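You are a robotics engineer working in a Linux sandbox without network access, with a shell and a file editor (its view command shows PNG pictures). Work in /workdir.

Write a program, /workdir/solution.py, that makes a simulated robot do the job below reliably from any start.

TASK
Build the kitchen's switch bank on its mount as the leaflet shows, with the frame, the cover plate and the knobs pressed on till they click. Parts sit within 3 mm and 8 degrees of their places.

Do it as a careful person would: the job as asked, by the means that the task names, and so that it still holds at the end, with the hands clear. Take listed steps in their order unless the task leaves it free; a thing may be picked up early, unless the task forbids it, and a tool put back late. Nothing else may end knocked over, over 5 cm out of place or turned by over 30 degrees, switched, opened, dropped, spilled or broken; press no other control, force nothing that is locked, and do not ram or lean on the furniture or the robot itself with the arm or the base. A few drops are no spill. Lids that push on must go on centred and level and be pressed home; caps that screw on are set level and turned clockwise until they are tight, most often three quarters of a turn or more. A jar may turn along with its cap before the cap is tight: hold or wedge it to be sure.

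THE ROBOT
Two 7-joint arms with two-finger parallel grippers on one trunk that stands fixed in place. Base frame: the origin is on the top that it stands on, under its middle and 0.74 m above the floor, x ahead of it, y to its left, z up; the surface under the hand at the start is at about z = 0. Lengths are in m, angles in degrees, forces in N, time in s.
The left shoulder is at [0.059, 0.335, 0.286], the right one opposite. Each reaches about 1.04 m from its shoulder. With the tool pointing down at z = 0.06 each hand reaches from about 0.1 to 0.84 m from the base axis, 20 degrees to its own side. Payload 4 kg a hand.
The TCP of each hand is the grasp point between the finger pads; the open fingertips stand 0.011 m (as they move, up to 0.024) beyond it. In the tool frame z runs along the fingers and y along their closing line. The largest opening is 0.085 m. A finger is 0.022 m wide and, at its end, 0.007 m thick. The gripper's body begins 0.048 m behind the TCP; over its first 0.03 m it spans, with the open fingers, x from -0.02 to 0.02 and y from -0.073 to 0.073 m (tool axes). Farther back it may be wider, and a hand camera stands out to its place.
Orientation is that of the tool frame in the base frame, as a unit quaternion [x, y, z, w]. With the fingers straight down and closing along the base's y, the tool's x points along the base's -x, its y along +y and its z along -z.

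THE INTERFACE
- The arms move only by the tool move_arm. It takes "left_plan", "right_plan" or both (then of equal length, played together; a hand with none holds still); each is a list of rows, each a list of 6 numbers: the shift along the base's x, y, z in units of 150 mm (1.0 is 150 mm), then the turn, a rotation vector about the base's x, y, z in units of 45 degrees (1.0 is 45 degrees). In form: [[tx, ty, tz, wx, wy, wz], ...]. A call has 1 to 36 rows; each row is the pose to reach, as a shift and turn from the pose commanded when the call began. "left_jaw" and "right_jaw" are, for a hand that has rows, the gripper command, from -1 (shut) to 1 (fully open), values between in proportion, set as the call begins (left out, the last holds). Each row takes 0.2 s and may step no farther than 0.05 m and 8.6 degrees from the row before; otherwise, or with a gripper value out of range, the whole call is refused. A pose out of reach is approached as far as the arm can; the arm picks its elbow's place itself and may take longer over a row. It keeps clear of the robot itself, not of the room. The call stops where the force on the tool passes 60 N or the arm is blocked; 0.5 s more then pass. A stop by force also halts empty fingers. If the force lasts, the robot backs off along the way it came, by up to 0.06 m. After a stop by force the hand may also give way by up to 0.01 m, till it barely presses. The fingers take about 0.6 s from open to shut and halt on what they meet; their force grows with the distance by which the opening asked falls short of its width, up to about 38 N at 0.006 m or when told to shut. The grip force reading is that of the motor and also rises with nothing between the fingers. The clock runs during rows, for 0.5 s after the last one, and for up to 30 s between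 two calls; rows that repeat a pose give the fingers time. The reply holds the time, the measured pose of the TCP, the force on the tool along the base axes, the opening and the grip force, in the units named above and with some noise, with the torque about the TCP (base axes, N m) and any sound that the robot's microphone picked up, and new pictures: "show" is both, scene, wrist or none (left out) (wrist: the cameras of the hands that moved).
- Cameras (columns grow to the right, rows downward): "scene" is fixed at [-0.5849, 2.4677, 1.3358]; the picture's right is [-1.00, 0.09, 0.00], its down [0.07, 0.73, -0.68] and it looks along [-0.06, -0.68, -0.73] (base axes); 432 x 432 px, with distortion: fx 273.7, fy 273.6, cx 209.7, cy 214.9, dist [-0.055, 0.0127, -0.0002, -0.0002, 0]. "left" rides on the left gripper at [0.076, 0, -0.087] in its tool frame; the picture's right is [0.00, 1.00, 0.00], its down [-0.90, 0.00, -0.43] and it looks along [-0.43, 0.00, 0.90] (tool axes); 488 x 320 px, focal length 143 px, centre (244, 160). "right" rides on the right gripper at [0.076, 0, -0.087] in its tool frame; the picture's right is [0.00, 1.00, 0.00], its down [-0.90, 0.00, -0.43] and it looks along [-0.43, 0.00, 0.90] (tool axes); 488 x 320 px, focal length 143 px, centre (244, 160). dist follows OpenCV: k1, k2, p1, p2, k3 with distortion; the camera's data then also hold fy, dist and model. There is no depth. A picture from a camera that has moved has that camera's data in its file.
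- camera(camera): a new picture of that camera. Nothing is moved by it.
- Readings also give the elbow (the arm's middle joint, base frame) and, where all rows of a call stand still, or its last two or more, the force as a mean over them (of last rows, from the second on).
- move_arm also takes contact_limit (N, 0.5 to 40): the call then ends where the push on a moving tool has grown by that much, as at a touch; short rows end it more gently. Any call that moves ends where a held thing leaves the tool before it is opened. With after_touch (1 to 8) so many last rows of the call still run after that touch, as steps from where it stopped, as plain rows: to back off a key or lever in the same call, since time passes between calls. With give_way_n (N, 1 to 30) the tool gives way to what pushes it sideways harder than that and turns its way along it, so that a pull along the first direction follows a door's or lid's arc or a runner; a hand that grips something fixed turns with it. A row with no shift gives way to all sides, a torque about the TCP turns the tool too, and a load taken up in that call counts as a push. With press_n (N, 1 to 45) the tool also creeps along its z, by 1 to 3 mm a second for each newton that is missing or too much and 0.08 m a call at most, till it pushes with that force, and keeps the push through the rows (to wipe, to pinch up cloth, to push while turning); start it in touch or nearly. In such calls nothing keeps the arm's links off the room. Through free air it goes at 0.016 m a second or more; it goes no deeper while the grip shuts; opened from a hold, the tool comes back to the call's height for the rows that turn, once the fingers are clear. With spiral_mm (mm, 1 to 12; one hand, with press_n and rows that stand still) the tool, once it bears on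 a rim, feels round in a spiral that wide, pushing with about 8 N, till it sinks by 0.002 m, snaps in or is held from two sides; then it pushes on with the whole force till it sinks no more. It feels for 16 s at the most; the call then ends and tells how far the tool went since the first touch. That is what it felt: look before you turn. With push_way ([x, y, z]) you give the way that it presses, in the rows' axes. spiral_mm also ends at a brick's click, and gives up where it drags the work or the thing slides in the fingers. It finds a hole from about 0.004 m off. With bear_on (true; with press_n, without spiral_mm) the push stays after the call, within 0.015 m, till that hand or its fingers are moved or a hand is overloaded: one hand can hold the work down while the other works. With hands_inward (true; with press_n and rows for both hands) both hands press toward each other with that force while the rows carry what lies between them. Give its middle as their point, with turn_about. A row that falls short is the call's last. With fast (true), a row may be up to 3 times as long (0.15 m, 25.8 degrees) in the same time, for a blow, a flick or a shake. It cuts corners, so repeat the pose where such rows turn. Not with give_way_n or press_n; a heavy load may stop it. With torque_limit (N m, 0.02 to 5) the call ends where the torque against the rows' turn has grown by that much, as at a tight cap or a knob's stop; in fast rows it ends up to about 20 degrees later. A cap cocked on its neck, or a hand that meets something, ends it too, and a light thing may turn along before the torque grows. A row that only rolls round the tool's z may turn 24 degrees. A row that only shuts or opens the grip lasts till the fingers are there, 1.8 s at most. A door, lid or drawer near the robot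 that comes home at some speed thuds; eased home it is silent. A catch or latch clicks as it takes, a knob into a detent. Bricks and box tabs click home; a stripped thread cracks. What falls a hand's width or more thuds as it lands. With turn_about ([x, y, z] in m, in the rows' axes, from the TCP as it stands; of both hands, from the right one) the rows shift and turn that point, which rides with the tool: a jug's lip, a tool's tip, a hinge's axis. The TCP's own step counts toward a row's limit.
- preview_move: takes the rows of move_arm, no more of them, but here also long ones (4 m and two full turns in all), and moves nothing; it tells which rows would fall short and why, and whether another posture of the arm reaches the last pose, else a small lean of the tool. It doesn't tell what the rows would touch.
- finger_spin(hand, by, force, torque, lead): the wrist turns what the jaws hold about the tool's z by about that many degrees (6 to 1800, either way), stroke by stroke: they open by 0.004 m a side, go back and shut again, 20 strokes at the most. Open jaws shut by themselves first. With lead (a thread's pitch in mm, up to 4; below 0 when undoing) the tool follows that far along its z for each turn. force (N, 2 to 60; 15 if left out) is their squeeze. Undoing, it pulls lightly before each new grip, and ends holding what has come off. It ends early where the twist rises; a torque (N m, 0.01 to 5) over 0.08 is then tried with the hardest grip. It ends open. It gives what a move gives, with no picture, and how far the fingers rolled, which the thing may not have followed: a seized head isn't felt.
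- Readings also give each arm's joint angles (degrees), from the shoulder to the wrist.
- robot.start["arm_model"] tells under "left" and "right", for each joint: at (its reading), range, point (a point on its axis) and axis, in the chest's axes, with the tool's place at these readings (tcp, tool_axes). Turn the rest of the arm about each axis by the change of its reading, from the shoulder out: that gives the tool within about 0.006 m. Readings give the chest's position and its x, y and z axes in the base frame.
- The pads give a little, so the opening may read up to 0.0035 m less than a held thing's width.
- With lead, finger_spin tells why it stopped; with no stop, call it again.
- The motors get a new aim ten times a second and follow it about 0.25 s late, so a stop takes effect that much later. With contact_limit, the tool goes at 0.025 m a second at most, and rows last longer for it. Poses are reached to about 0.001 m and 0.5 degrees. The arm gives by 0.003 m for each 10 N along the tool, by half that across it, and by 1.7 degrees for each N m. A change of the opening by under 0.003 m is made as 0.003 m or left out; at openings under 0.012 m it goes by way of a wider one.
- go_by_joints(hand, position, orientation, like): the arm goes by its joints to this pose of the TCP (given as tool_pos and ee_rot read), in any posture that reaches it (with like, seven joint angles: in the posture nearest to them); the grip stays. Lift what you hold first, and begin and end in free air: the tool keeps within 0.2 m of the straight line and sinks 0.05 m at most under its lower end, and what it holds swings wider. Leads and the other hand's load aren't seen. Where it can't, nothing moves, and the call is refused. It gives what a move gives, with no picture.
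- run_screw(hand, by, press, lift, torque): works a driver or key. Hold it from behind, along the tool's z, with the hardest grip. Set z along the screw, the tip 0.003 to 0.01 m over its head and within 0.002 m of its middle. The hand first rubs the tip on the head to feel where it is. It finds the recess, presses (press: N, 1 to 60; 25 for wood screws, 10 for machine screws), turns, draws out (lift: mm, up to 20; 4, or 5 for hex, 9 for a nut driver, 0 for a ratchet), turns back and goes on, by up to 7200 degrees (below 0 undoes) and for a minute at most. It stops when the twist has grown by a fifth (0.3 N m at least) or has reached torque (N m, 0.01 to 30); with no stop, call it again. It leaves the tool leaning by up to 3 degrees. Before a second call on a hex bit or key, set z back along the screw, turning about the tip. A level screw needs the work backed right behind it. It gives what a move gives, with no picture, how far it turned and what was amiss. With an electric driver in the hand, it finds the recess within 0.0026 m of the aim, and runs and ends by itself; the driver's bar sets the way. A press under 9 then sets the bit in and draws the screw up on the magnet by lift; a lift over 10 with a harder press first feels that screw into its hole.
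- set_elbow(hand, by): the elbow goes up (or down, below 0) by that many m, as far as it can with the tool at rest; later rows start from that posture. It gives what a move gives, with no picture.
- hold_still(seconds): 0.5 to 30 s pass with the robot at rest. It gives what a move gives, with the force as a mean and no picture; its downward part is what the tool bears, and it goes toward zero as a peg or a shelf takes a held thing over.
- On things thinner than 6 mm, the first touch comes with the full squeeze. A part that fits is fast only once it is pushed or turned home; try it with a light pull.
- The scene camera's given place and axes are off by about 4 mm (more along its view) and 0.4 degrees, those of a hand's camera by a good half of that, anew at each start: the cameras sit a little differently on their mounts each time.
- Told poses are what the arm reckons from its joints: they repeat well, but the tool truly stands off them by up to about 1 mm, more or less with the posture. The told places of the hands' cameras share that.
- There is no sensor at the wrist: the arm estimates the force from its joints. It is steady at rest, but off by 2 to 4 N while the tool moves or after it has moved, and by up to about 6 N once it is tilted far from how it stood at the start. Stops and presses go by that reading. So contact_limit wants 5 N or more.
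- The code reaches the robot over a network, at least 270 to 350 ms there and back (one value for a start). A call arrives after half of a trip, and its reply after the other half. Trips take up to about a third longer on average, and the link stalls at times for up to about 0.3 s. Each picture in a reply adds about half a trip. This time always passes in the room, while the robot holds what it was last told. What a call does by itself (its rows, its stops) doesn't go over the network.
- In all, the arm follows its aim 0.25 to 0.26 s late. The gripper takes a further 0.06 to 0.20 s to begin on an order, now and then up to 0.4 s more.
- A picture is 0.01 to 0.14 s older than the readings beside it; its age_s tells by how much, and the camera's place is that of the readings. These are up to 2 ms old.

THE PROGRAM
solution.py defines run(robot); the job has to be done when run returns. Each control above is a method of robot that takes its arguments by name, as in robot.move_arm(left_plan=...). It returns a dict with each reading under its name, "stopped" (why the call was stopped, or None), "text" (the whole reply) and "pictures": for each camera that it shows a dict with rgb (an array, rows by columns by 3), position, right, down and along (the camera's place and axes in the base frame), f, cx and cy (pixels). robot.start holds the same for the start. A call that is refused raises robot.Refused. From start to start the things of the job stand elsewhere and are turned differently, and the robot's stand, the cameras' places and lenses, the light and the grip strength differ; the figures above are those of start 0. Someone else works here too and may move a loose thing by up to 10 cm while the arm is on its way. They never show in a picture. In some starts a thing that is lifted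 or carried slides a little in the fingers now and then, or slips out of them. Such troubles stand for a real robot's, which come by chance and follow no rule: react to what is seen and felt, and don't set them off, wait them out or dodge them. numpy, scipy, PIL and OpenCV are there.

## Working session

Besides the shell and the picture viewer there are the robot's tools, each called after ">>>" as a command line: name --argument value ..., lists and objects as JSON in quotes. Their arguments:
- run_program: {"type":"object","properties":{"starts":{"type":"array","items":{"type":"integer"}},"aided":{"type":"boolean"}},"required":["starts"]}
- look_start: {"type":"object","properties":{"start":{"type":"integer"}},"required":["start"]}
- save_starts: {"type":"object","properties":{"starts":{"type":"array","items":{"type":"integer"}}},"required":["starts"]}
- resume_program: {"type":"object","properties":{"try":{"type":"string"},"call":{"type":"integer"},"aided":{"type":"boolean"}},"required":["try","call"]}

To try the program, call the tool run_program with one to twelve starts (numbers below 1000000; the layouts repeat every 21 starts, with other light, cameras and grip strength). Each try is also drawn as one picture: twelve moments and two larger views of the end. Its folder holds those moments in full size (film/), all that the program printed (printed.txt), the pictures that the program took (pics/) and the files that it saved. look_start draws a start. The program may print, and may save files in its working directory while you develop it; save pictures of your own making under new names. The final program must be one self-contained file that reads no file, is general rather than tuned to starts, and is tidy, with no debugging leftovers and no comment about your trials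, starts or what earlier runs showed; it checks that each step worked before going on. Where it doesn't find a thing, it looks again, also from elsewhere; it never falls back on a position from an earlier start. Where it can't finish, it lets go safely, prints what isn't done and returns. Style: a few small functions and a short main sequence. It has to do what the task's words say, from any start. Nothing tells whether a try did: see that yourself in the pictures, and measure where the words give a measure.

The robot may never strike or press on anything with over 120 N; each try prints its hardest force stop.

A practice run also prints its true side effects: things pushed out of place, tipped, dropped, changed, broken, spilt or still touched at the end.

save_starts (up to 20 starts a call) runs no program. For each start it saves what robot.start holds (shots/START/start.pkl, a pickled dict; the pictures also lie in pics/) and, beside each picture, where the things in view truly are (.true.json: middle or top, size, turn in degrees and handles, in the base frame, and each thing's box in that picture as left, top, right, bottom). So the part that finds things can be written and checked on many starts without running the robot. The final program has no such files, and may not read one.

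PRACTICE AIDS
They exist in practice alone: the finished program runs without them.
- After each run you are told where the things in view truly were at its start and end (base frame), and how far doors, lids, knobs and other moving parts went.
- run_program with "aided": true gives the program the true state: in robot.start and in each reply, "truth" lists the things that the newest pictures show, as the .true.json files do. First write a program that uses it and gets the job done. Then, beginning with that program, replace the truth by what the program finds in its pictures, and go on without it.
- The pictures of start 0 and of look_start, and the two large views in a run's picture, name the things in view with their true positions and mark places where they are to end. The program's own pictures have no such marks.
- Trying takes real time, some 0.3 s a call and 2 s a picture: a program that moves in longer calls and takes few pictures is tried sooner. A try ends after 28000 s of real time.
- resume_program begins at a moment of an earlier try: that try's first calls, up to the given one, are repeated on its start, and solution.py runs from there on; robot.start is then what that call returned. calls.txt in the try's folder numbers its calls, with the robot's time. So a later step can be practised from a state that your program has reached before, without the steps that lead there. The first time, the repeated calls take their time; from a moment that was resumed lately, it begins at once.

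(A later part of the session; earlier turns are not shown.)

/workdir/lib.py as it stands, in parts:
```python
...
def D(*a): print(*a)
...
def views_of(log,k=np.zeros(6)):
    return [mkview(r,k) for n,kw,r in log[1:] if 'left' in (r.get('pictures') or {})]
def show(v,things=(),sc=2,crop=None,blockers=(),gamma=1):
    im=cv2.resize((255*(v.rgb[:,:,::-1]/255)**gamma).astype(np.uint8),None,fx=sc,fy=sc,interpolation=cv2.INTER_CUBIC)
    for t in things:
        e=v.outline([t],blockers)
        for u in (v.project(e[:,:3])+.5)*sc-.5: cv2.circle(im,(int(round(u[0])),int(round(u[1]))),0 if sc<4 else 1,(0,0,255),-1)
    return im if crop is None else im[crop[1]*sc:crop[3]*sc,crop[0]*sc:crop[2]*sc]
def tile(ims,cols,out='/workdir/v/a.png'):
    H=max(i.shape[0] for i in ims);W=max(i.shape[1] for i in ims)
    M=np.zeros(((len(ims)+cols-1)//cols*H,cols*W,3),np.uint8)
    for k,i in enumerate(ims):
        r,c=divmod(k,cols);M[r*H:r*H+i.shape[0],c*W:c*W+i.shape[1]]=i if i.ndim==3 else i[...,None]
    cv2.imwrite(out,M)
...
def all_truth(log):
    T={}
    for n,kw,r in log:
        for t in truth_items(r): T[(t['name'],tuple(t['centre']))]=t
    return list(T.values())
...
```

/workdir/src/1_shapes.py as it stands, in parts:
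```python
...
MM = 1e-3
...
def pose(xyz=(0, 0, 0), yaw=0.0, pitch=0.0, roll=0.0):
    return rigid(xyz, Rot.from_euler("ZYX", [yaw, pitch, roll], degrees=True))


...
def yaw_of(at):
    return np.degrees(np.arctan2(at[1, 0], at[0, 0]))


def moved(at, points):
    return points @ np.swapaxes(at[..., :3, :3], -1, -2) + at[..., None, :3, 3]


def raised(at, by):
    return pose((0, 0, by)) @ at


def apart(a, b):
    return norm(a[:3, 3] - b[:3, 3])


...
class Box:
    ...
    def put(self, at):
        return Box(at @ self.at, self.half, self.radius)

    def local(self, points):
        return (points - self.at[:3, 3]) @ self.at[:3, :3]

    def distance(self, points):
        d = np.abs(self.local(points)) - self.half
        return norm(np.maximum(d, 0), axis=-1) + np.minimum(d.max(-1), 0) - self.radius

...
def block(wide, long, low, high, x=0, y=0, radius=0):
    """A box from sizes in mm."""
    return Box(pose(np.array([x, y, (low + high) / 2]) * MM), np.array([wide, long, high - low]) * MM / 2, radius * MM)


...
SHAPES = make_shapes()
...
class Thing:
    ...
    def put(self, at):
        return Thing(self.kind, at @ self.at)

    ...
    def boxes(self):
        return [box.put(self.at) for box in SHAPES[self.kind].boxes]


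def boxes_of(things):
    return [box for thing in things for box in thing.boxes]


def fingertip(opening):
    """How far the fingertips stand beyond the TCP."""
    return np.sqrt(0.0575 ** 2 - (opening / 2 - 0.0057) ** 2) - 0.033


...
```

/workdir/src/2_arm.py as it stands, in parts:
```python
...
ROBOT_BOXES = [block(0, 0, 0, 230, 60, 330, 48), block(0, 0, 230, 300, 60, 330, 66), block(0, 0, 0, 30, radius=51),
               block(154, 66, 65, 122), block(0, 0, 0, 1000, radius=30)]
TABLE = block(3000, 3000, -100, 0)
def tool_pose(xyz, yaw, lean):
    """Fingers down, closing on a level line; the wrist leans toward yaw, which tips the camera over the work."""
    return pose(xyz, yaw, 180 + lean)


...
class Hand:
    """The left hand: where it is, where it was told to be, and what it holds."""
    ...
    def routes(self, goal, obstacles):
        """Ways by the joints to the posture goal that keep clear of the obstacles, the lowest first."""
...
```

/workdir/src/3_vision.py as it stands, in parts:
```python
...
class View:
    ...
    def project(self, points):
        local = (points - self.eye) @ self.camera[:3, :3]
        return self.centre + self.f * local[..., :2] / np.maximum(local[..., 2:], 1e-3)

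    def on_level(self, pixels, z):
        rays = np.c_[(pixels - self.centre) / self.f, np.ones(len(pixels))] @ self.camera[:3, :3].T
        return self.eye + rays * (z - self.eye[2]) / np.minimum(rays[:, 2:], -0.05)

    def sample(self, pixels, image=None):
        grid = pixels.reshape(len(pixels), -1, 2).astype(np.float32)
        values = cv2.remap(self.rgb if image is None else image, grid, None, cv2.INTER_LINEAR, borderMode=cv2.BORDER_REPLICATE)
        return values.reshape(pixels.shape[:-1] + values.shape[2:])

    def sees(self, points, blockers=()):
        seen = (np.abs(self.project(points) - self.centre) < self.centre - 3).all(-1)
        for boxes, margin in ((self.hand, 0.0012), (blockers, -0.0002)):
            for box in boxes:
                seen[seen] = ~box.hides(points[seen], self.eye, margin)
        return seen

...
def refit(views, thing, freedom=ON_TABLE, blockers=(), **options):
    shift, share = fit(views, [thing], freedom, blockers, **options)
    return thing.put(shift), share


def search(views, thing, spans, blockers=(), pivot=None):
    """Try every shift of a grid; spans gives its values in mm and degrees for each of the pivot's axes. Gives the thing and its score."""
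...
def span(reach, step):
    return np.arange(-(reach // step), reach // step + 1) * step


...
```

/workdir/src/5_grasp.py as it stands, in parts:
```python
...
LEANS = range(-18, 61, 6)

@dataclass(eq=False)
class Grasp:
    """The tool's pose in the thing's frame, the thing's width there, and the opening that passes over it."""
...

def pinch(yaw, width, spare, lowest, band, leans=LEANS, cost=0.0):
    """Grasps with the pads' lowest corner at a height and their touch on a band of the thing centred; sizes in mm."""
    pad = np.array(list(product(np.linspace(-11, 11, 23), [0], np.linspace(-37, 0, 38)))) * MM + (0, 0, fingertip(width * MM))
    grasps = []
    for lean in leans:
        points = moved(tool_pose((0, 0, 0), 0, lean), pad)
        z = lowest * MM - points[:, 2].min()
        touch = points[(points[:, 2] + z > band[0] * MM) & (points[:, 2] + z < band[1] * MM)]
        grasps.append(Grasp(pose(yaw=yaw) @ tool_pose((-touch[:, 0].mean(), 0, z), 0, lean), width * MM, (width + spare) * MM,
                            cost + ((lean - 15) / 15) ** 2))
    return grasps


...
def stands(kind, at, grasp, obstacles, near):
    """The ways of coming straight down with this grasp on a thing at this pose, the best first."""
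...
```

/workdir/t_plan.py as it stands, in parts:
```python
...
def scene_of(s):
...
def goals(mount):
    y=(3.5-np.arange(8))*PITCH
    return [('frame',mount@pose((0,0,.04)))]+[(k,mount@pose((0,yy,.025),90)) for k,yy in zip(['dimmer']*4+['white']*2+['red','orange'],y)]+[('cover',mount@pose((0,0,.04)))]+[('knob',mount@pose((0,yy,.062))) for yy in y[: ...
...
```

View /workdir/v/a.png

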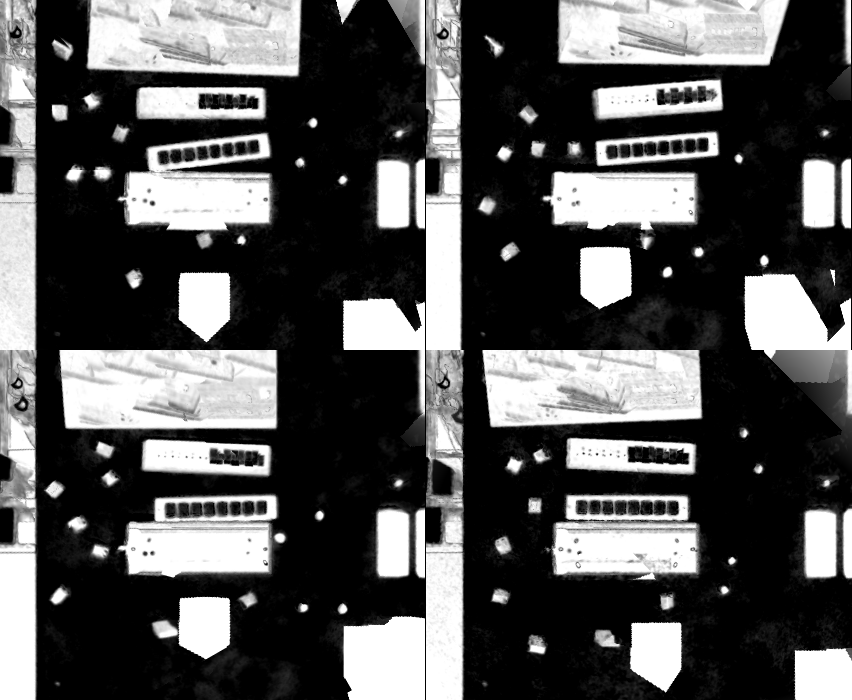

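```bash
cd /workdir && cat > src/4_find.py <<'E'


# ---------------------------------------------------------------- finding the loose things

CELL = 2 * MM
MODULES = ("dimmer", "white", "red", "orange")


def grid(low, high, z):
    return np.stack(np.meshgrid(np.arange(low[0], high[0], CELL), np.arange(low[1], high[1], CELL), z, indexing="ij"), -1)[:, :, 0]


def depth_in(boxes, points):
    return np.min([box.distance(points) for box in boxes], 0)


def table_tint(views, mount):
    points = grid(mount[:2, 3] - (0.2, 0.3), mount[:2, 3] + (0.2, 0.3), 0)[::5, ::5].reshape(-1, 3)
    seen = [view.sample(view.project(points), view.tint)[view.sees(points, Thing("mount", mount).boxes + ROBOT_BOXES)] for view in views]
    return np.median(np.vstack(seen), 0)


class Chart:
    """What is left of the space over the bench when every ray that meets the green top is carved away."""

    def __init__(self, views, mount):
        self.views, self.green = views, table_tint(views, mount)
        self.floor = grid(mount[:2, 3] - (0.34, 0.46), mount[:2, 3] + (0.42, 0.42), 0)
        self.bare = []
        for view in views:
            off = self.green - view.tint
            bare = np.clip(1 - np.maximum(off @ (0.55, 0.83) / 0.16, np.abs(off @ (0.83, -0.55)) / 0.2 - 0.8), 0, 1)
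            pixels = np.argwhere(bare > 0)
            bare[tuple(pixels[~view.sees(view.on_level(pixels[:, ::-1], 0), ROBOT_BOXES)].T)] = 0
            self.bare.append(bare.astype(np.float32))

    def solid(self, z):
        points = self.floor + (0, 0, z)
        free = [view.sample(view.project(points), bare) * np.clip((0.75 - norm(points - view.eye, axis=2)) / 0.3, 0, 1)
                for view, bare in zip(self.views, self.bare)]
        return np.float32(np.clip(1.25 - 1.5 * np.max(free, 0), 0, 1))

    def guesses(self, thing, z, yaws, taken, count):
        """The places on the table where the thing, turned by one of the yaws, best fills the slice at height z."""
        solid, size = self.solid(z), round(np.abs(SHAPES[thing.kind].edges[:, :3]).max() / CELL + 12) * CELL
        patch, scores = grid((-size, -size), (size + MM, size + MM), z), []
        for yaw in yaws:
            depth = depth_in(thing.put(pose(yaw=yaw)).boxes, patch)
            inside, round_it = depth < -0.4 * MM, (depth > 2 * MM) & (depth < 8 * MM)
            scores.append(cv2.filter2D(solid, -1, np.float32(2 * inside / inside.sum() - round_it / round_it.sum())) - 1)
        score, best_yaw = np.max(scores, 0), np.argmax(scores, 0)
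        score[depth_in(taken, self.floor + (0, 0, 4 * MM)) < 6 * MM] = 0
        for _ in range(count):
            cell = np.unravel_index(score.argmax(), score.shape)
            if score[cell] > 0.1:
                yield thing.put(pose(self.floor[cell], yaws[best_yaw[cell]])), score[cell]
            score[norm(self.floor - self.floor[cell], axis=2) < 0.02] = 0

    def find(self, kinds, z, yaws, flips, turn, taken, count):
        """The count best things of these kinds, by how well they fill the chart and fit the pictures' edges."""
        rated = []
        for guess, fill in self.guesses(Thing(kinds[0], np.eye(4)), z, yaws, taken, count + 5 if count else 0):
            tries = [locate(self.views, Thing(kind, guess.at @ pose(yaw=flip)), taken, turn=turn) for kind in kinds for flip in flips]
            thing, score = max(tries, key=lambda found: found[1])
            rated.append((fill + 2 * score, thing))
        found = []
        for merit, thing in sorted(rated, key=lambda pair: -pair[0]):
            thing.merit = merit
            if merit > 1 and all(apart(thing.at, other.at) > 0.018 for other in found):
                found.append(thing)
        self.rated = rated
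        return found[:count]

    def named(self, module, blockers):
        """Tell the switches apart by the colour of the rocker."""
        if module.kind == "dimmer":
            return module
        top = moved(module.at, np.array(list(product((-3, 0, 3), (-5, 0, 5), [38]))) * MM)
        seen = [view.sample(view.project(top), view.tint)[view.sees(top, blockers)] for view in self.views if apart(view.camera, module.at) < 0.45]
        reddish, bluish = self.green - np.median(np.vstack([*seen, self.green]), 0)
        module.off = (reddish, bluish)
        module.kind = "orange" if bluish < -0.2 else "red" if reddish > 0.45 else "white"
        return module

    def room(self, things):
        """For each cell, how far it is to the nearest place that is neither bare table nor beside one of these boxes."""
        taken = self.solid(4 * MM) > 0.6
        if things:
            taken &= depth_in(things, self.floor + (0, 0, 4 * MM)) > 0.03
        taken = cv2.morphologyEx(np.uint8(taken), cv2.MORPH_OPEN, np.ones((3, 3), np.uint8))
        return cv2.distanceTransform(1 - taken, cv2.DIST_L2, 5) * CELL


def locate(views, thing, blockers, reach=4, turn=6):
    """Search near a thing that stands on the table, then fit it. Gives the thing and its score."""
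    views = [view for view in views if apart(view.camera, thing.at) < 0.6]
    step = 1 if thing.kind in ("frame", "cover", "leaflet") else 5
    turns = span(turn if thing.kind != "knob" else 0, step)
    thing, _ = search(views, thing, [span(reach, 1.3), span(reach, 1.3), [0], [0], [0], turns], blockers, pose(thing.at[:3, 3]))
    thing, _ = refit(views, thing, (2, 2, 0.01, 0.01, 0.01, step if len(turns) > 1 else 0.01), blockers, pivot=pose(thing.at[:3, 3]), reaches=(2, 1.5, 1.5))
    return search(views, thing, [[0]] * 6, blockers)


def find_loose(chart, taken, wanted):
    """The leaflet and the parts of the kinds in the list wanted, the large things first."""
    found = []
    for kinds, z, yaws, flips, turn, count in [
            (["leaflet"], 0.006, span(12, 2), [0], 2, 1),
            (["cover"], 0.018, span(90, 3), [0, 180], 2, wanted.count("cover")),
            (["frame"], 0.005, span(90, 3), [0], 2, wanted.count("frame")),
            (["white", "dimmer"], 0.028, span(89, 30), [0, 45, 90, 135], 20, sum(kind in MODULES for kind in wanted)),
            (["knob"], 0.011, [0], [0], 0, wanted.count("knob"))]:
        found += chart.find(kinds, z, yaws, flips, turn, taken + boxes_of(found), count)
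        D(kinds[0], np.array(sorted([m for m, _ in chart.rated])[::-1]))
    return [chart.named(thing, taken + boxes_of(found[:1])) if thing.kind in MODULES else thing for thing in found]
E
sed -i 's/(\["white", "dimmer"\], 0.028, span(89, 30)/(["white", "dimmer"], 0.028, range(0, 180, 30)/' src/4_find.py
cat > t_det.py <<'E'
from lib import *
from t_plan import scene_of
import time,sys
for s in map(int,sys.argv[1:]):
    log,k,mount,things,fixed=scene_of(s); V=views_of(log,k); t0=time.time()
    T=all_truth(log); L=[t for t in T if t['name']=='switch leaflet'][0]
    want=[t.kind for t in things]
    things.append(Thing('leaflet',pose((*L['centre'][:2],0),L['yaw']+90)@pose((-.0965,0,0))))
    C=Chart(V,mount); out=[]
    import lib; lib.D=lambda k,a: out.append(k[0]+' '+' '.join('%.2f'%x for x in a))
    F=find_loose(C,Thing('mount',mount).boxes+ROBOT_BOXES,want)
    print('==',s,round(time.time()-t0),'|'.join(out))
    print('   ',' '.join(f'{t.kind[0]}({t.off[0]:.2f},{t.off[1]:.2f})' for t in F if hasattr(t,'off')),end=' ')
    for u in things:
        c=[t for t in F if t.kind==u.kind and apart(u.at,t.at)<.03]
        if not c: print('MISSED',u.kind,u.at[:2,3],end=' '); continue
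        t=min(c,key=lambda t:apart(u.at,t.at))
        dy=(yaw_of(t.at)-yaw_of(u.at)+90)%(180 if u.kind!='cover' else 360)-90 if u.kind!='knob' else 0
        if apart(u.at,t.at)>.003 or abs(dy)>6: print(f'off {u.kind} {apart(u.at,t.at)*1e3:.0f}mm {dy:.0f}',end=' ')
    print(flush=True)
E
export OMP_NUM_THREADS=1; (python t_det.py 0 1 2 3 4 5 6 7 8 9 > /tmp/o1 2>&1 & python t_det.py 10 11 12 13 14 15 16 17 18 19 > /tmp/o2 2>&1; wait); cat /tmp/o1 /tmp/o2
```

```text
== 0 17 l 1.77 1.40 1.30 1.15 1.09 0.93|c 2.16 1.57 1.53 1.07 0.74 0.56|f 1.77 0.34 0.33 0.33 0.32 0.32|w 1.86 1.76 1.71 1.68 1.67 1.59 1.58 1.57 0.81 0.79 0.65 0.55 0.51|k 2.15 2.13 2.04 1.95 0.82 0.68 0.56 0.51 0.50
    r(1.35,-0.01) w(0.10,0.15) o(0.60,-1.84) w(0.09,0.16) 
== 1 16 l 1.62 1.43 1.31 1.24 1.13 1.12|c 2.12 1.47 1.20 0.88 0.74 0.68|f 1.75 0.95 0.34 0.33 0.31 0.30|w 1.72 1.68 1.68 1.67 1.66 1.66 1.34 1.32 0.92 0.82 0.66 0.64 0.61|k 2.22 2.08 2.06 2.00 0.90 0.77 0.60 0.54 0.48
    w(0.09,0.15) o(0.53,-0.88) r(1.38,0.05) w(0.09,0.14) 
== 2 14 l 1.41 1.28 1.19 1.11 1.10 0.94|c 2.11 1.13 1.07 1.01 0.91 0.67|f 1.78 0.34 0.32 0.32 0.32 0.31|w 1.82 1.79 1.77 1.71 1.69 1.65 1.59 1.43 0.83 0.71 0.67 0.66 0.50|k 2.14 2.07 2.07 1.95 0.87 0.71 0.53 0.51 0.51
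    r(1.25,0.08) o(0.57,-1.63) w(0.09,0.16) w(0.09,0.15) 
== 3 16 l 1.74 1.40 1.27 1.15 1.15 0.91|c 2.08 0.62 0.61 0.60 0.60 0.60|f 1.82 1.03 0.98 0.35 0.32 0.31|w 1.75 1.71 1.70 1.66 1.62 1.62 1.58 1.45 1.04 0.86 0.83 0.74 0.62|k 2.25 2.16 2.15 1.85 0.96 0.69 0.67 0.56 0.46
    r(1.32,0.04) o(0.58,-1.99) w(0.09,0.16) w(0.09,0.16) off knob 3mm 0 off leaflet 4mm 0 
== 4 15 l 1.78 1.50 1.33 1.18 1.18 1.04|c 2.02 0.88 0.81 0.78 0.73 0.70|f 1.63 0.33 0.31 0.30 0.30 0.30|w 1.69 1.66 1.66 1.64 1.62 1.59 1.46 1.40 0.86 0.84 0.70 0.61 0.55|k 2.26 2.12 2.00 1.66 0.87 0.66 0.54 0.54 0.47
    w(0.10,0.14) r(1.26,0.05) w(0.09,0.15) o(0.58,-1.44) off leaflet 3mm 0 
== 5 16 l 1.64 1.38 1.28 1.25 1.11 1.10|c 2.07 1.48 1.45 0.82 0.68 0.54|f 1.81 0.49 0.34 0.32 0.32 0.32|w 1.72 1.70 1.69 1.65 1.62 1.57 1.54 1.53 0.78 0.72 0.70 0.62 0.59|k 2.13 2.10 2.02 1.84 0.93 0.60 0.57 0.56 0.49
    w(0.09,0.18) r(1.17,0.06) o(0.58,-1.62) w(0.10,0.16) 
== 6 18 l 1.56 1.47 1.20 1.17 1.13 0.72|c 2.09 1.54 1.48 1.08 0.88 0.59|f 1.68 0.89 0.37 0.35 0.35 0.35|w 1.85 1.73 1.71 1.66 1.64 1.57 1.50 1.41 0.81 0.73 0.68 0.66 0.56|k 2.26 2.08 2.07 1.94 1.02 0.81 0.63 0.56 0.41
    w(0.08,0.16) w(0.09,0.16) o(0.58,-1.54) w(0.41,0.13) MISSED red [0.07 0.6 ] 
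== 7 16 l 1.78 1.41 1.32 1.18 1.14 0.58|c 2.08 1.50 1.47 0.86 0.62 0.56|f 1.88 1.06 0.33 0.32 0.31 0.30|w 1.87 1.71 1.70 1.69 1.67 1.60 1.59 1.56 0.85 0.71 0.67 0.65 0.54|k 2.16 2.14 2.11 1.98 0.99 0.72 0.61 0.52 0.52
    r(1.35,0.01) w(0.09,0.16) w(0.09,0.16) o(0.55,-1.55) 
== 8 17 l 1.76 1.44 1.33 1.27 1.16 0.26|c 2.05 1.45 1.44 1.00 0.57 0.55|f 1.45 0.34 0.32 0.31 0.31 0.30|w 1.72 1.71 1.70 1.67 1.59 1.53 1.52 1.42 0.73 0.72 0.69 0.67 0.64|k 2.28 2.10 1.94 1.71 0.83 0.60 0.53 0.47 0.42
    r(1.34,0.00) o(0.59,-1.81) w(0.09,0.16) w(0.09,0.17) 
== 9 16 l 1.75 1.41 1.38 1.20 1.12 0.96|c 1.98 1.44 1.14 0.97 0.88 0.70|f 1.46 0.47 0.32 0.31 0.31 0.30|w 1.64 1.62 1.61 1.57 1.53 1.41 1.39 1.27 0.72 0.68 0.64 0.63 0.63|k 2.22 1.84 1.69 1.57 1.14 0.65 0.60 0.50 0.48
    w(0.09,0.17) w(0.09,0.17) o(0.56,-1.37) r(1.42,-0.04) 
== 10 18 l 1.64 1.44 1.36 1.26 1.12 0.63|c 2.03 1.46 1.43 0.54 0.49 0.43|f 1.42 0.35 0.34 0.32 0.31 0.30|w 1.78 1.76 1.76 1.71 1.71 1.68 1.63 1.53 0.90 0.83 0.81 0.81 0.51|k 2.17 2.05 2.01 1.97 0.81 0.76 0.65 0.55 0.54
    r(1.40,0.01) o(0.59,-1.70) w(0.10,0.15) w(0.10,0.16) off leaflet 4mm 0 
== 11 16 l 1.73 1.27 1.13 1.05 0.91 0.30|c 2.09 1.47 1.09 0.97 0.95 0.77|f 1.65 0.34 0.33 0.31 0.31 0.31|w 1.79 1.75 1.70 1.68 1.58 1.57 1.47 1.45 0.85 0.83 0.69 0.65 0.57|k 2.29 2.06 1.79 1.78 0.99 0.72 0.65 0.52 0.46
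    w(0.09,0.16) r(1.34,0.02) w(0.09,0.16) o(0.56,-1.35) 
== 12 16 l 1.71 1.51 1.38 1.34 1.24 1.19|c 2.00 1.45 1.43 0.54 0.52 0.48|f 1.52 0.33 0.31 0.31 0.31 0.29|w 1.72 1.69 1.68 1.63 1.50 1.50 1.46 1.45 0.87 0.73 0.65 0.61 0.51|k 2.16 2.09 2.07 1.99 0.98 0.61 0.48 0.47 0.36
    o(0.52,-1.64) w(0.09,0.15) w(0.10,0.15) r(1.30,0.02) off leaflet 3mm 0 
== 13 14 l 1.78 1.37 1.28 1.18 1.11 0.63|c 2.05 0.91 0.79 0.79 0.75 0.72|f 1.71 0.35 0.33 0.33 0.32 0.30|w 1.88 1.87 1.81 1.80 1.69 1.63 1.60 1.54 0.86 0.81 0.67 0.63 0.55|k 2.10 2.03 1.99 1.91 0.82 0.56 0.55 0.53 0.49
    r(1.15,0.09) w(0.09,0.17) o(0.61,-2.22) w(0.09,0.18) 
== 14 16 l 1.84 1.23 1.10 1.07 0.95 0.81|c 2.15 1.53 1.51 1.07 0.90 0.84|f 1.77 0.33 0.32 0.31 0.30 0.29|w 1.73 1.72 1.72 1.68 1.63 1.57 1.54 1.50 0.77 0.68 0.65 0.60 0.60|k 2.26 2.14 2.06 1.78 1.01 0.95 0.60 0.49 0.47
    w(0.10,0.16) o(0.59,-1.26) r(1.18,0.10) w(0.10,0.15) 
== 15 16 l 1.79 1.38 1.35 1.23 1.15 0.55|c 2.03 1.17 1.01 0.92 0.77 0.70|f 1.70 0.94 0.58 0.50 0.47 0.46|w 1.75 1.74 1.68 1.65 1.63 1.62 1.48 1.37 0.82 0.75 0.69 0.58 0.56|k 2.18 2.12 2.09 1.97 0.95 0.68 0.62 0.53 0.51
    w(0.08,0.18) w(0.09,0.16) o(0.59,-1.60) r(1.31,0.12) 
== 16 16 l 1.66 1.30 1.22 1.17 1.14 1.03|c 2.08 1.45 1.42 0.90 0.57 0.49|f 1.86 1.02 1.00 0.34 0.33 0.32|w 1.84 1.76 1.73 1.73 1.68 1.62 1.59 1.56 0.70 0.69 0.65 0.62 0.52|k 2.24 2.20 2.02 1.88 0.97 0.77 0.69 0.54 0.54
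    w(0.09,0.16) r(1.48,-0.04) o(0.60,-1.69) w(0.09,0.16) 
== 17 16 l 1.86 1.44 1.25 1.21 0.91 0.56|c 2.09 1.21 1.20 1.01 0.92 0.72|f 1.89 1.18 1.06 1.02 0.34 0.32|w 1.69 1.68 1.65 1.65 1.62 1.61 1.51 1.50 0.86 0.81 0.67 0.62 0.57|k 2.27 2.22 2.14 2.07 1.05 1.00 0.56 0.52 0.51
    w(0.09,0.17) w(0.09,0.17) r(1.35,0.05) o(0.56,-1.56) 
== 18 15 l 1.65 1.41 1.30 1.18 1.15 0.24|c 2.09 1.07 1.05 0.91 0.71 0.69|f 1.55 0.35 0.33 0.31 0.31 0.30|w 1.81 1.80 1.71 1.63 1.63 1.57 1.56 1.55 1.15 0.71 0.64 0.63 0.62|k 2.37 2.33 2.14 2.04 0.91 0.69 0.67 0.57 0.44
    r(1.37,0.02) w(0.08,0.17) o(0.60,-1.93) w(0.08,0.17) off leaflet 3mm -0 
== 19 17 l 1.62 1.55 1.41 1.22 1.21 1.10|c 2.05 1.49 1.45 0.91 0.54 0.47|f 1.74 0.99 0.34 0.31 0.31 0.29|w 1.70 1.68 1.68 1.66 1.63 1.61 1.58 1.44 0.79 0.69 0.65 0.60 0.51|k 2.17 2.17 2.10 1.85 1.15 0.76 0.58 0.55 0.53
    o(0.60,-1.73) w(0.09,0.16) r(1.37,0.03) w(0.09,0.16) off leaflet 8mm 0 
```

```bash
cd /workdir && cat > /tmp/a.py <<'E'
import sys; sys.path.insert(0,'/workdir')
from lib import *
from t_plan import scene_of
log,k,mount,things,fixed=scene_of(6); V=views_of(log,k)
t=[t for t in things if t.kind=='red'][0]; C=Chart(V,mount)
top = moved(t.at, np.array(list(product((-3, 0, 3), (-5, 0, 5), [38]))) * MM)
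ims=[]
for v in V:
    p=v.project(top); print(apart(v.camera,t.at), v.sees(top,ROBOT_BOXES).sum(), np.median(C.green-v.sample(p,v.tint),0))
    u=p.mean(0).astype(int)
    if 30<u[0]<458 and 30<u[1]<290: ims.append(show(v,[t],sc=5,crop=(u[0]-30,u[1]-30,u[0]+30,u[1]+30)))
tile(ims,4)
E
OMP_NUM_THREADS=1 python /tmp/a.py
```

```text
0.4264019812509141 0 [-0.01 -0.01]
0.3211968787812688 9 [0.4 0.2]
0.40593386494692973 9 [1.05 0.12]
0.5024472734188964 0 [ 0.06 -0.06]
0.4535367846198037 0 [0.07 0.21]
0.5486870426217154 0 [ 0.15 -0.06]
0.45390670817314455 3 [1.03 0.12]
0.3905052432657716 0 [0.1  0.17]
0.3377668597069878 0 [-0.01 -0.01]
```

View /workdir/v/a.png

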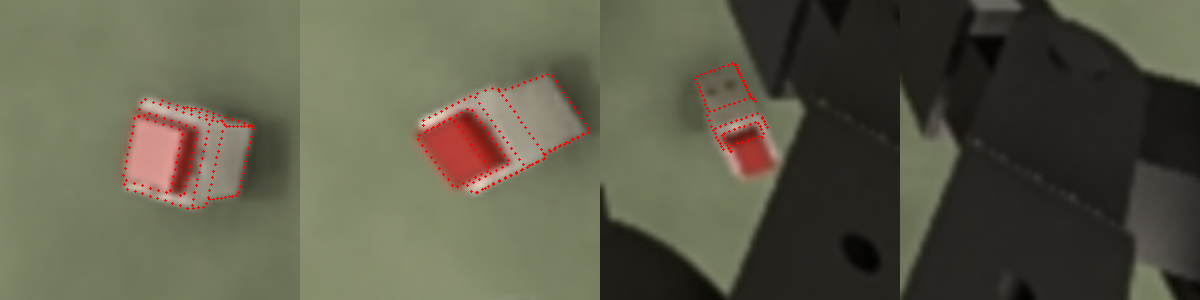

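```bash
cd /workdir && python - <<'E'
import re
s=open('src/4_find.py').read()
s=s.replace('"red" if reddish > 0.45','"red" if reddish > 0.26')
a=s.index('    def room(self, things):'); b=s.index('def locate(')
s=s[:a]+'''    def clutter(self, known):
        """All that is neither bare table nor within the blur round the known boxes."""
        taken = (self.solid(4 * MM) > 0.6) & (depth_in(known, self.floor + (0, 0, 4 * MM)) > 0.03)
        taken = cv2.morphologyEx(np.uint8(taken), cv2.MORPH_OPEN, np.ones((3, 3), np.uint8))
        return Clutter(pose(self.floor.mean((0, 1))), np.r_[np.array(taken.shape) * CELL / 2, 0.085],
                       room=cv2.distanceTransform(1 - taken, cv2.DIST_L2, 5) * CELL)


@dataclass
class Clutter(Box):
    """Things of unknown shape, taken to be as high as the box; room tells how far each cell is from them."""
    room: np.ndarray = None

    def distance(self, points):
        cells = ((self.local(points) + self.half)[..., :2] / CELL).astype(int).clip(0, np.array(self.room.shape) - 1)
        return np.maximum(self.room[cells[..., 0], cells[..., 1]], super().distance(points))


'''+s[b:]
open('src/4_find.py','w').write(s)
s=open('src/5_grasp.py').read()
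a=s.index('def pinch('); b=s.index('@dataclass(eq=False)\nclass Stand')
s=s[:a]+'''def pinch(yaw, width, lowest, band, leans=LEANS, aside=(0,), cost=0.0):
    """Grasps with the pads' lowest corner at a height and their touch on a band of the thing centred, or aside; sizes in mm."""
    pad = np.array(list(product(np.linspace(-11, 11, 23), [0], np.linspace(-37, 0, 38)))) * MM + (0, 0, fingertip(width * MM))
    grasps = []
    for lean, x in product(leans, aside):
        points = moved(tool_pose((0, 0, 0), 0, lean), pad)
        z = lowest * MM - points[:, 2].min()
        touch = points[(points[:, 2] + z > band[0] * MM) & (points[:, 2] + z < band[1] * MM)]
        grasps.append(Grasp(pose(yaw=yaw) @ tool_pose((x * MM - touch[:, 0].mean(), 0, z), 0, lean), width * MM, (width + 14) * MM,
                            cost + ((lean - 15) / 15) ** 2 + abs(x) / 2))
    return grasps


@lru_cache
def firm_grasps(kind):
    """Grasps that hold a part square, good for fitting it."""
    if kind == "frame":
        return pinch(0, 55, 1.5, (0, 8), range(0, 25, 6)) + pinch(90, 48, 1.5, (0, 8), cost=6)
    if kind == "cover":
        return pinch(90, 57, 4, (0, 21)) + pinch(-90, 57, 4, (0, 21))
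    if kind == "knob":
        return pinch(0, 21, 2.5, (0, 14))
    return pinch(0, 32, 18, (23, 31)) + pinch(90, 24, 18, (23, 31), cost=2)


@lru_cache
def loose_grasps(kind):
    """Grasps that are good enough to take a part out of a tight spot."""
    if kind == "knob":
        return pinch(0, 21, 2.5, (0, 14), aside=(-5, 0, 5)) + pinch(0, 21, 6, (0, 14), aside=(-5, 0, 5), cost=3)
    if kind not in MODULES:
        return firm_grasps(kind)
    return [grasp for yaw, lowest in product(range(0, 180, 15), (18, 22)) for grasp in pinch(
        yaw, np.abs([np.cos(np.radians(yaw)), np.sin(np.radians(yaw))]) @ (32, 24), lowest, (23, 31), aside=(-5, 0, 5),
        cost=3 * bool(yaw % 90) + (lowest - 18) / 2)]


SYMMETRY = {"cover": [0], "knob": range(0, 360, 15)}


'''+s[b:]
open('src/5_grasp.py','w').write(s)
E
cat > t_plan2.py <<'E'
from lib import *
from t_plan import scene_of, goals
import time,sys
class Fake:
    Refused=KeyError
    def __init__(s,r): s.start=r
for s in map(int,sys.argv[1:]):
    log,k,mount,things,_=scene_of(s); V=views_of(log,k)
    L=[t for t in all_truth(log) if t['name']=='switch leaflet'][0]
    leaf=Thing('leaflet',pose((*L['centre'][:2],0),L['yaw']+90)@pose((-.0965,0,0)))
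    built=[Thing('mount',mount)]; t0=time.time(); out=[]
    C=Chart(V,mount); cl=C.clutter(boxes_of(built+things+[leaf])+ROBOT_BOXES)
    fixed=ROBOT_BOXES+[TABLE,cl]+leaf.boxes
    hand=Hand(Fake(log[-1][2]))
    def route(q,obs,tag):
        r=next(hand.routes(q,obs+[block(3000,3000,-100,40)]),None)
        if r is None: out.append('NOWAY-'+tag)
        hand.joints=q
    for kind,G in goals(mount):
        best=(np.inf,)
        Gs=raised(G,.0065) if kind in MODULES else G
        for g in firm_grasps(kind):
            B=stands(kind,Gs,g,boxes_of(built+things)+fixed,hand.joints)
            if not B: continue
            for t in things:
                if t.kind==kind:
                    A=stands(kind,t.at,g,boxes_of(built+[u for u in things if u is not t])+fixed,B[0].joints)
                    if A and g.cost+A[0].cost+B[0].cost<best[0]: best=(g.cost+A[0].cost+B[0].cost,t,g,A[0],B[0])
        if len(best)>1:
            _,t,g,A,B=best
            lean=np.degrees(np.arcsin(g.tool[2,0]))
            out.append(f'{kind[0]}{g.width*1e3:.0f}/{lean:.0f}:{best[0]:.0f}')
            hand.opening=g.opening; hand.load=None
            route(A.joints,boxes_of(built+things)+fixed,'A'); things.remove(t)
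            hand.opening=g.width; hand.load=Thing(kind,inv(g.tool))
            route(B.joints,boxes_of(built+things)+fixed,'B')
        else:
            t=[t for t in things if t.kind==kind][0]
            o=[(g.cost+A.cost,g,A) for g in loose_grasps(kind) for A in stands(kind,t.at,g,boxes_of(built+[u for u in things if u is not t])+fixed,hand.joints)[:1]]
            out.append(f'**{kind}{t.at[:2,3]}#{len(o)}')
            if o:
                c,g,A=min(o,key=lambda r:r[0]); out.append(f'(yaw{yaw_of(g.tool)%180:.0f} lean{np.degrees(np.arcsin(g.tool[2,0])):.0f} c{c:.0f})')
                hand.opening=g.opening; hand.load=None
                route(A.joints,boxes_of(built+things)+fixed,'S')
            things.remove(t)
        built.append(Thing(kind,G))
    print(s,' '.join(out),round(time.time()-t0),flush=True)
E
export OMP_NUM_THREADS=1; (python t_plan2.py 0 1 2 3 4 5 6 7 8 9 > /tmp/o1 2>&1 & python t_plan2.py 10 11 12 13 14 15 16 17 18 19 > /tmp/o2 2>&1; wait); cat /tmp/o1 /tmp/o2
```

```text
0 f55/18:8 d32/12:6 d32/12:6 d32/18:7 d32/24:8 w32/30:7 **white[0.17 0.33]#83 (yaw90 lean30 c5) r32/18:7 o32/12:16 c57/36:4 k21/18:5 k21/24:6 k21/12:6 k21/60:18 NOWAY-A NOWAY-B 37
1 f55/18:8 d32/12:7 d32/12:5 d32/18:7 d32/24:8 w32/30:7 **white[0.14 0.44]#9 (yaw15 lean30 c12) r32/42:10 o32/48:12 c57/30:5 k21/18:5 k21/18:5 k21/18:6 k21/30:8 33
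2 f55/18:7 d32/30:7 d32/36:8 d32/42:13 **dimmer[0.3  0.53]#889 (yaw0 lean12 c1) w32/30:9 **white[0.19 0.56]#547 (yaw90 lean24 c2) r32/18:7 o32/18:6 c57/30:3 k21/24:6 k21/36:9 NOWAY-A NOWAY-B k21/30:8 NOWAY-A NOWAY-B **knob[0.08 0.02]#0 51
3 f55/12:8 d32/-0:5 d32/-0:5 d32/6:6 **dimmer[0.18 0.58]#141 (yaw165 lean12 c7) w32/-0:6 w32/6:7 r32/12:5 o32/12:5 c57/18:2 k21/12:4 k21/18:5 k21/18:5 k21/36:9 47
4 f55/12:8 d32/-0:6 d32/12:6 d32/6:6 d32/30:11 w32/12:5 w32/12:5 r32/18:7 o32/24:6 c57/12:2 k21/18:5 k21/24:7 k21/36:10 **knob[0.14 0.41]#0 37
5 f55/12:10 d32/18:5 d32/12:5 d32/18:6 d32/18:6 w32/42:11 NOWAY-A NOWAY-B w32/42:11 NOWAY-A NOWAY-B r32/30:7 o32/36:8 c57/18:2 k21/12:5 k21/12:4 k21/12:5 k21/18:6 32
6 f55/12:6 d32/6:5 d32/6:5 d32/6:5 d32/-0:7 w32/-0:5 **white[0.19 0.71]#686 (yaw90 lean12 c1) r32/-6:7 o32/18:6 c57/12:2 k21/12:4 k21/18:5 k21/18:5 k21/24:6 55
7 f55/12:11 d32/12:5 d32/12:4 d32/6:5 **dimmer[0.18 0.55]#296 (yaw135 lean18 c6) w32/18:6 w32/18:5 r32/18:6 o32/24:6 c57/18:2 k21/12:5 k21/12:5 k21/24:6 k21/24:6 45
8 f55/18:6 d32/6:5 d32/6:5 d32/6:5 d32/6:6 w32/12:7 **white[0.18 0.59]#187 (yaw165 lean-0 c6) r32/12:5 o32/12:5 c57/12:2 k21/12:4 k21/12:4 k21/18:5 k21/18:7 53
9 f55/18:9 d32/12:5 d32/12:5 d32/30:8 d32/36:10 w32/30:10 w32/24:9 r32/18:6 o32/18:7 c57/36:4 k21/18:5 k21/24:6 k21/24:6 **knob[0.19 0.4 ]#0 37
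10 f55/12:6 d32/6:5 d32/6:5 d32/-0:5 d32/6:6 w32/-0:5 **white[0.19 0.56]#109 (yaw15 lean12 c7) r32/12:6 o32/12:5 c57/12:2 k21/12:5 k21/12:5 k21/18:5 k21/30:8 47
11 f55/18:9 d32/18:7 d32/24:6 d32/36:10 **dimmer[0.13 0.24]#29 (yaw75 lean30 c8) w32/42:11 w32/36:12 r32/30:7 o32/24:8 c57/48:8 k21/24:6 k21/18:8 k21/24:7 **knob[0.27 0.47]#34 (yaw0 lean12 c8) 44
12 f55/12:6 d32/6:5 d32/6:5 d32/-0:5 d32/-6:7 w32/12:5 w32/12:5 r32/12:5 o32/6:6 c57/12:2 k21/12:5 k21/18:5 k21/18:5 k21/18:6 36
13 f55/12:8 d32/-0:6 d32/-0:5 d32/12:6 d32/12:6 w32/12:5 **white[0.13 0.53]#94 (yaw90 lean24 c6) r32/18:5 o32/24:6 c57/12:2 k21/12:5 k21/18:5 k21/24:6 k21/18:8 41
14 f55/12:9 d32/18:5 d32/12:6 d32/18:7 d32/30:7 w32/30:8 w32/36:9 r32/36:11 o32/18:5 c57/36:6 k21/18:5 k21/24:6 k21/24:6 k21/18:5 32
15 f55/18:8 d32/-0:6 d32/-0:6 d32/-0:7 **dimmer[0.28 0.62]#334 (yaw120 lean12 c4) w32/12:7 w32/12:6 r32/18:6 o32/24:6 c57/12:2 k21/18:5 k21/24:7 k21/42:10 k21/42:11 46
16 f55/12:11 d32/6:6 d32/12:6 d32/12:6 d32/12:7 w32/18:4 w32/12:5 r32/18:5 o32/24:6 c57/18:3 k21/12:5 k21/30:7 k21/30:7 k21/30:8 33
17 f55/18:8 d32/18:5 d32/18:5 d32/36:9 d32/36:10 w32/30:6 w32/24:8 **red[0.09 0.62]#231 (yaw90 lean12 c4) o32/12:7 c57/36:7 k21/18:5 k21/24:6 k21/24:6 k21/18:6 36
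18 f55/18:9 d24/18:8 d32/24:10 d32/30:9 **dimmer[0.11 0.62]#415 (yaw0 lean6 c4) w32/54:20 NOWAY-A NOWAY-B **white[0.05 0.42]#229 (yaw90 lean42 c5) NOWAY-S r32/30:9 o32/24:9 c57/48:9 k21/24:6 k21/24:9 k21/30:9 k21/30:13 36
19 f55/12:11 d32/12:5 d32/12:5 d32/12:7 d32/42:13 w32/18:5 **white[0.18 0.47]#89 (yaw135 lean18 c8) r32/18:7 o32/24:7 c57/18:2 k21/12:5 k21/12:4 k21/12:5 k21/12:5 48
```

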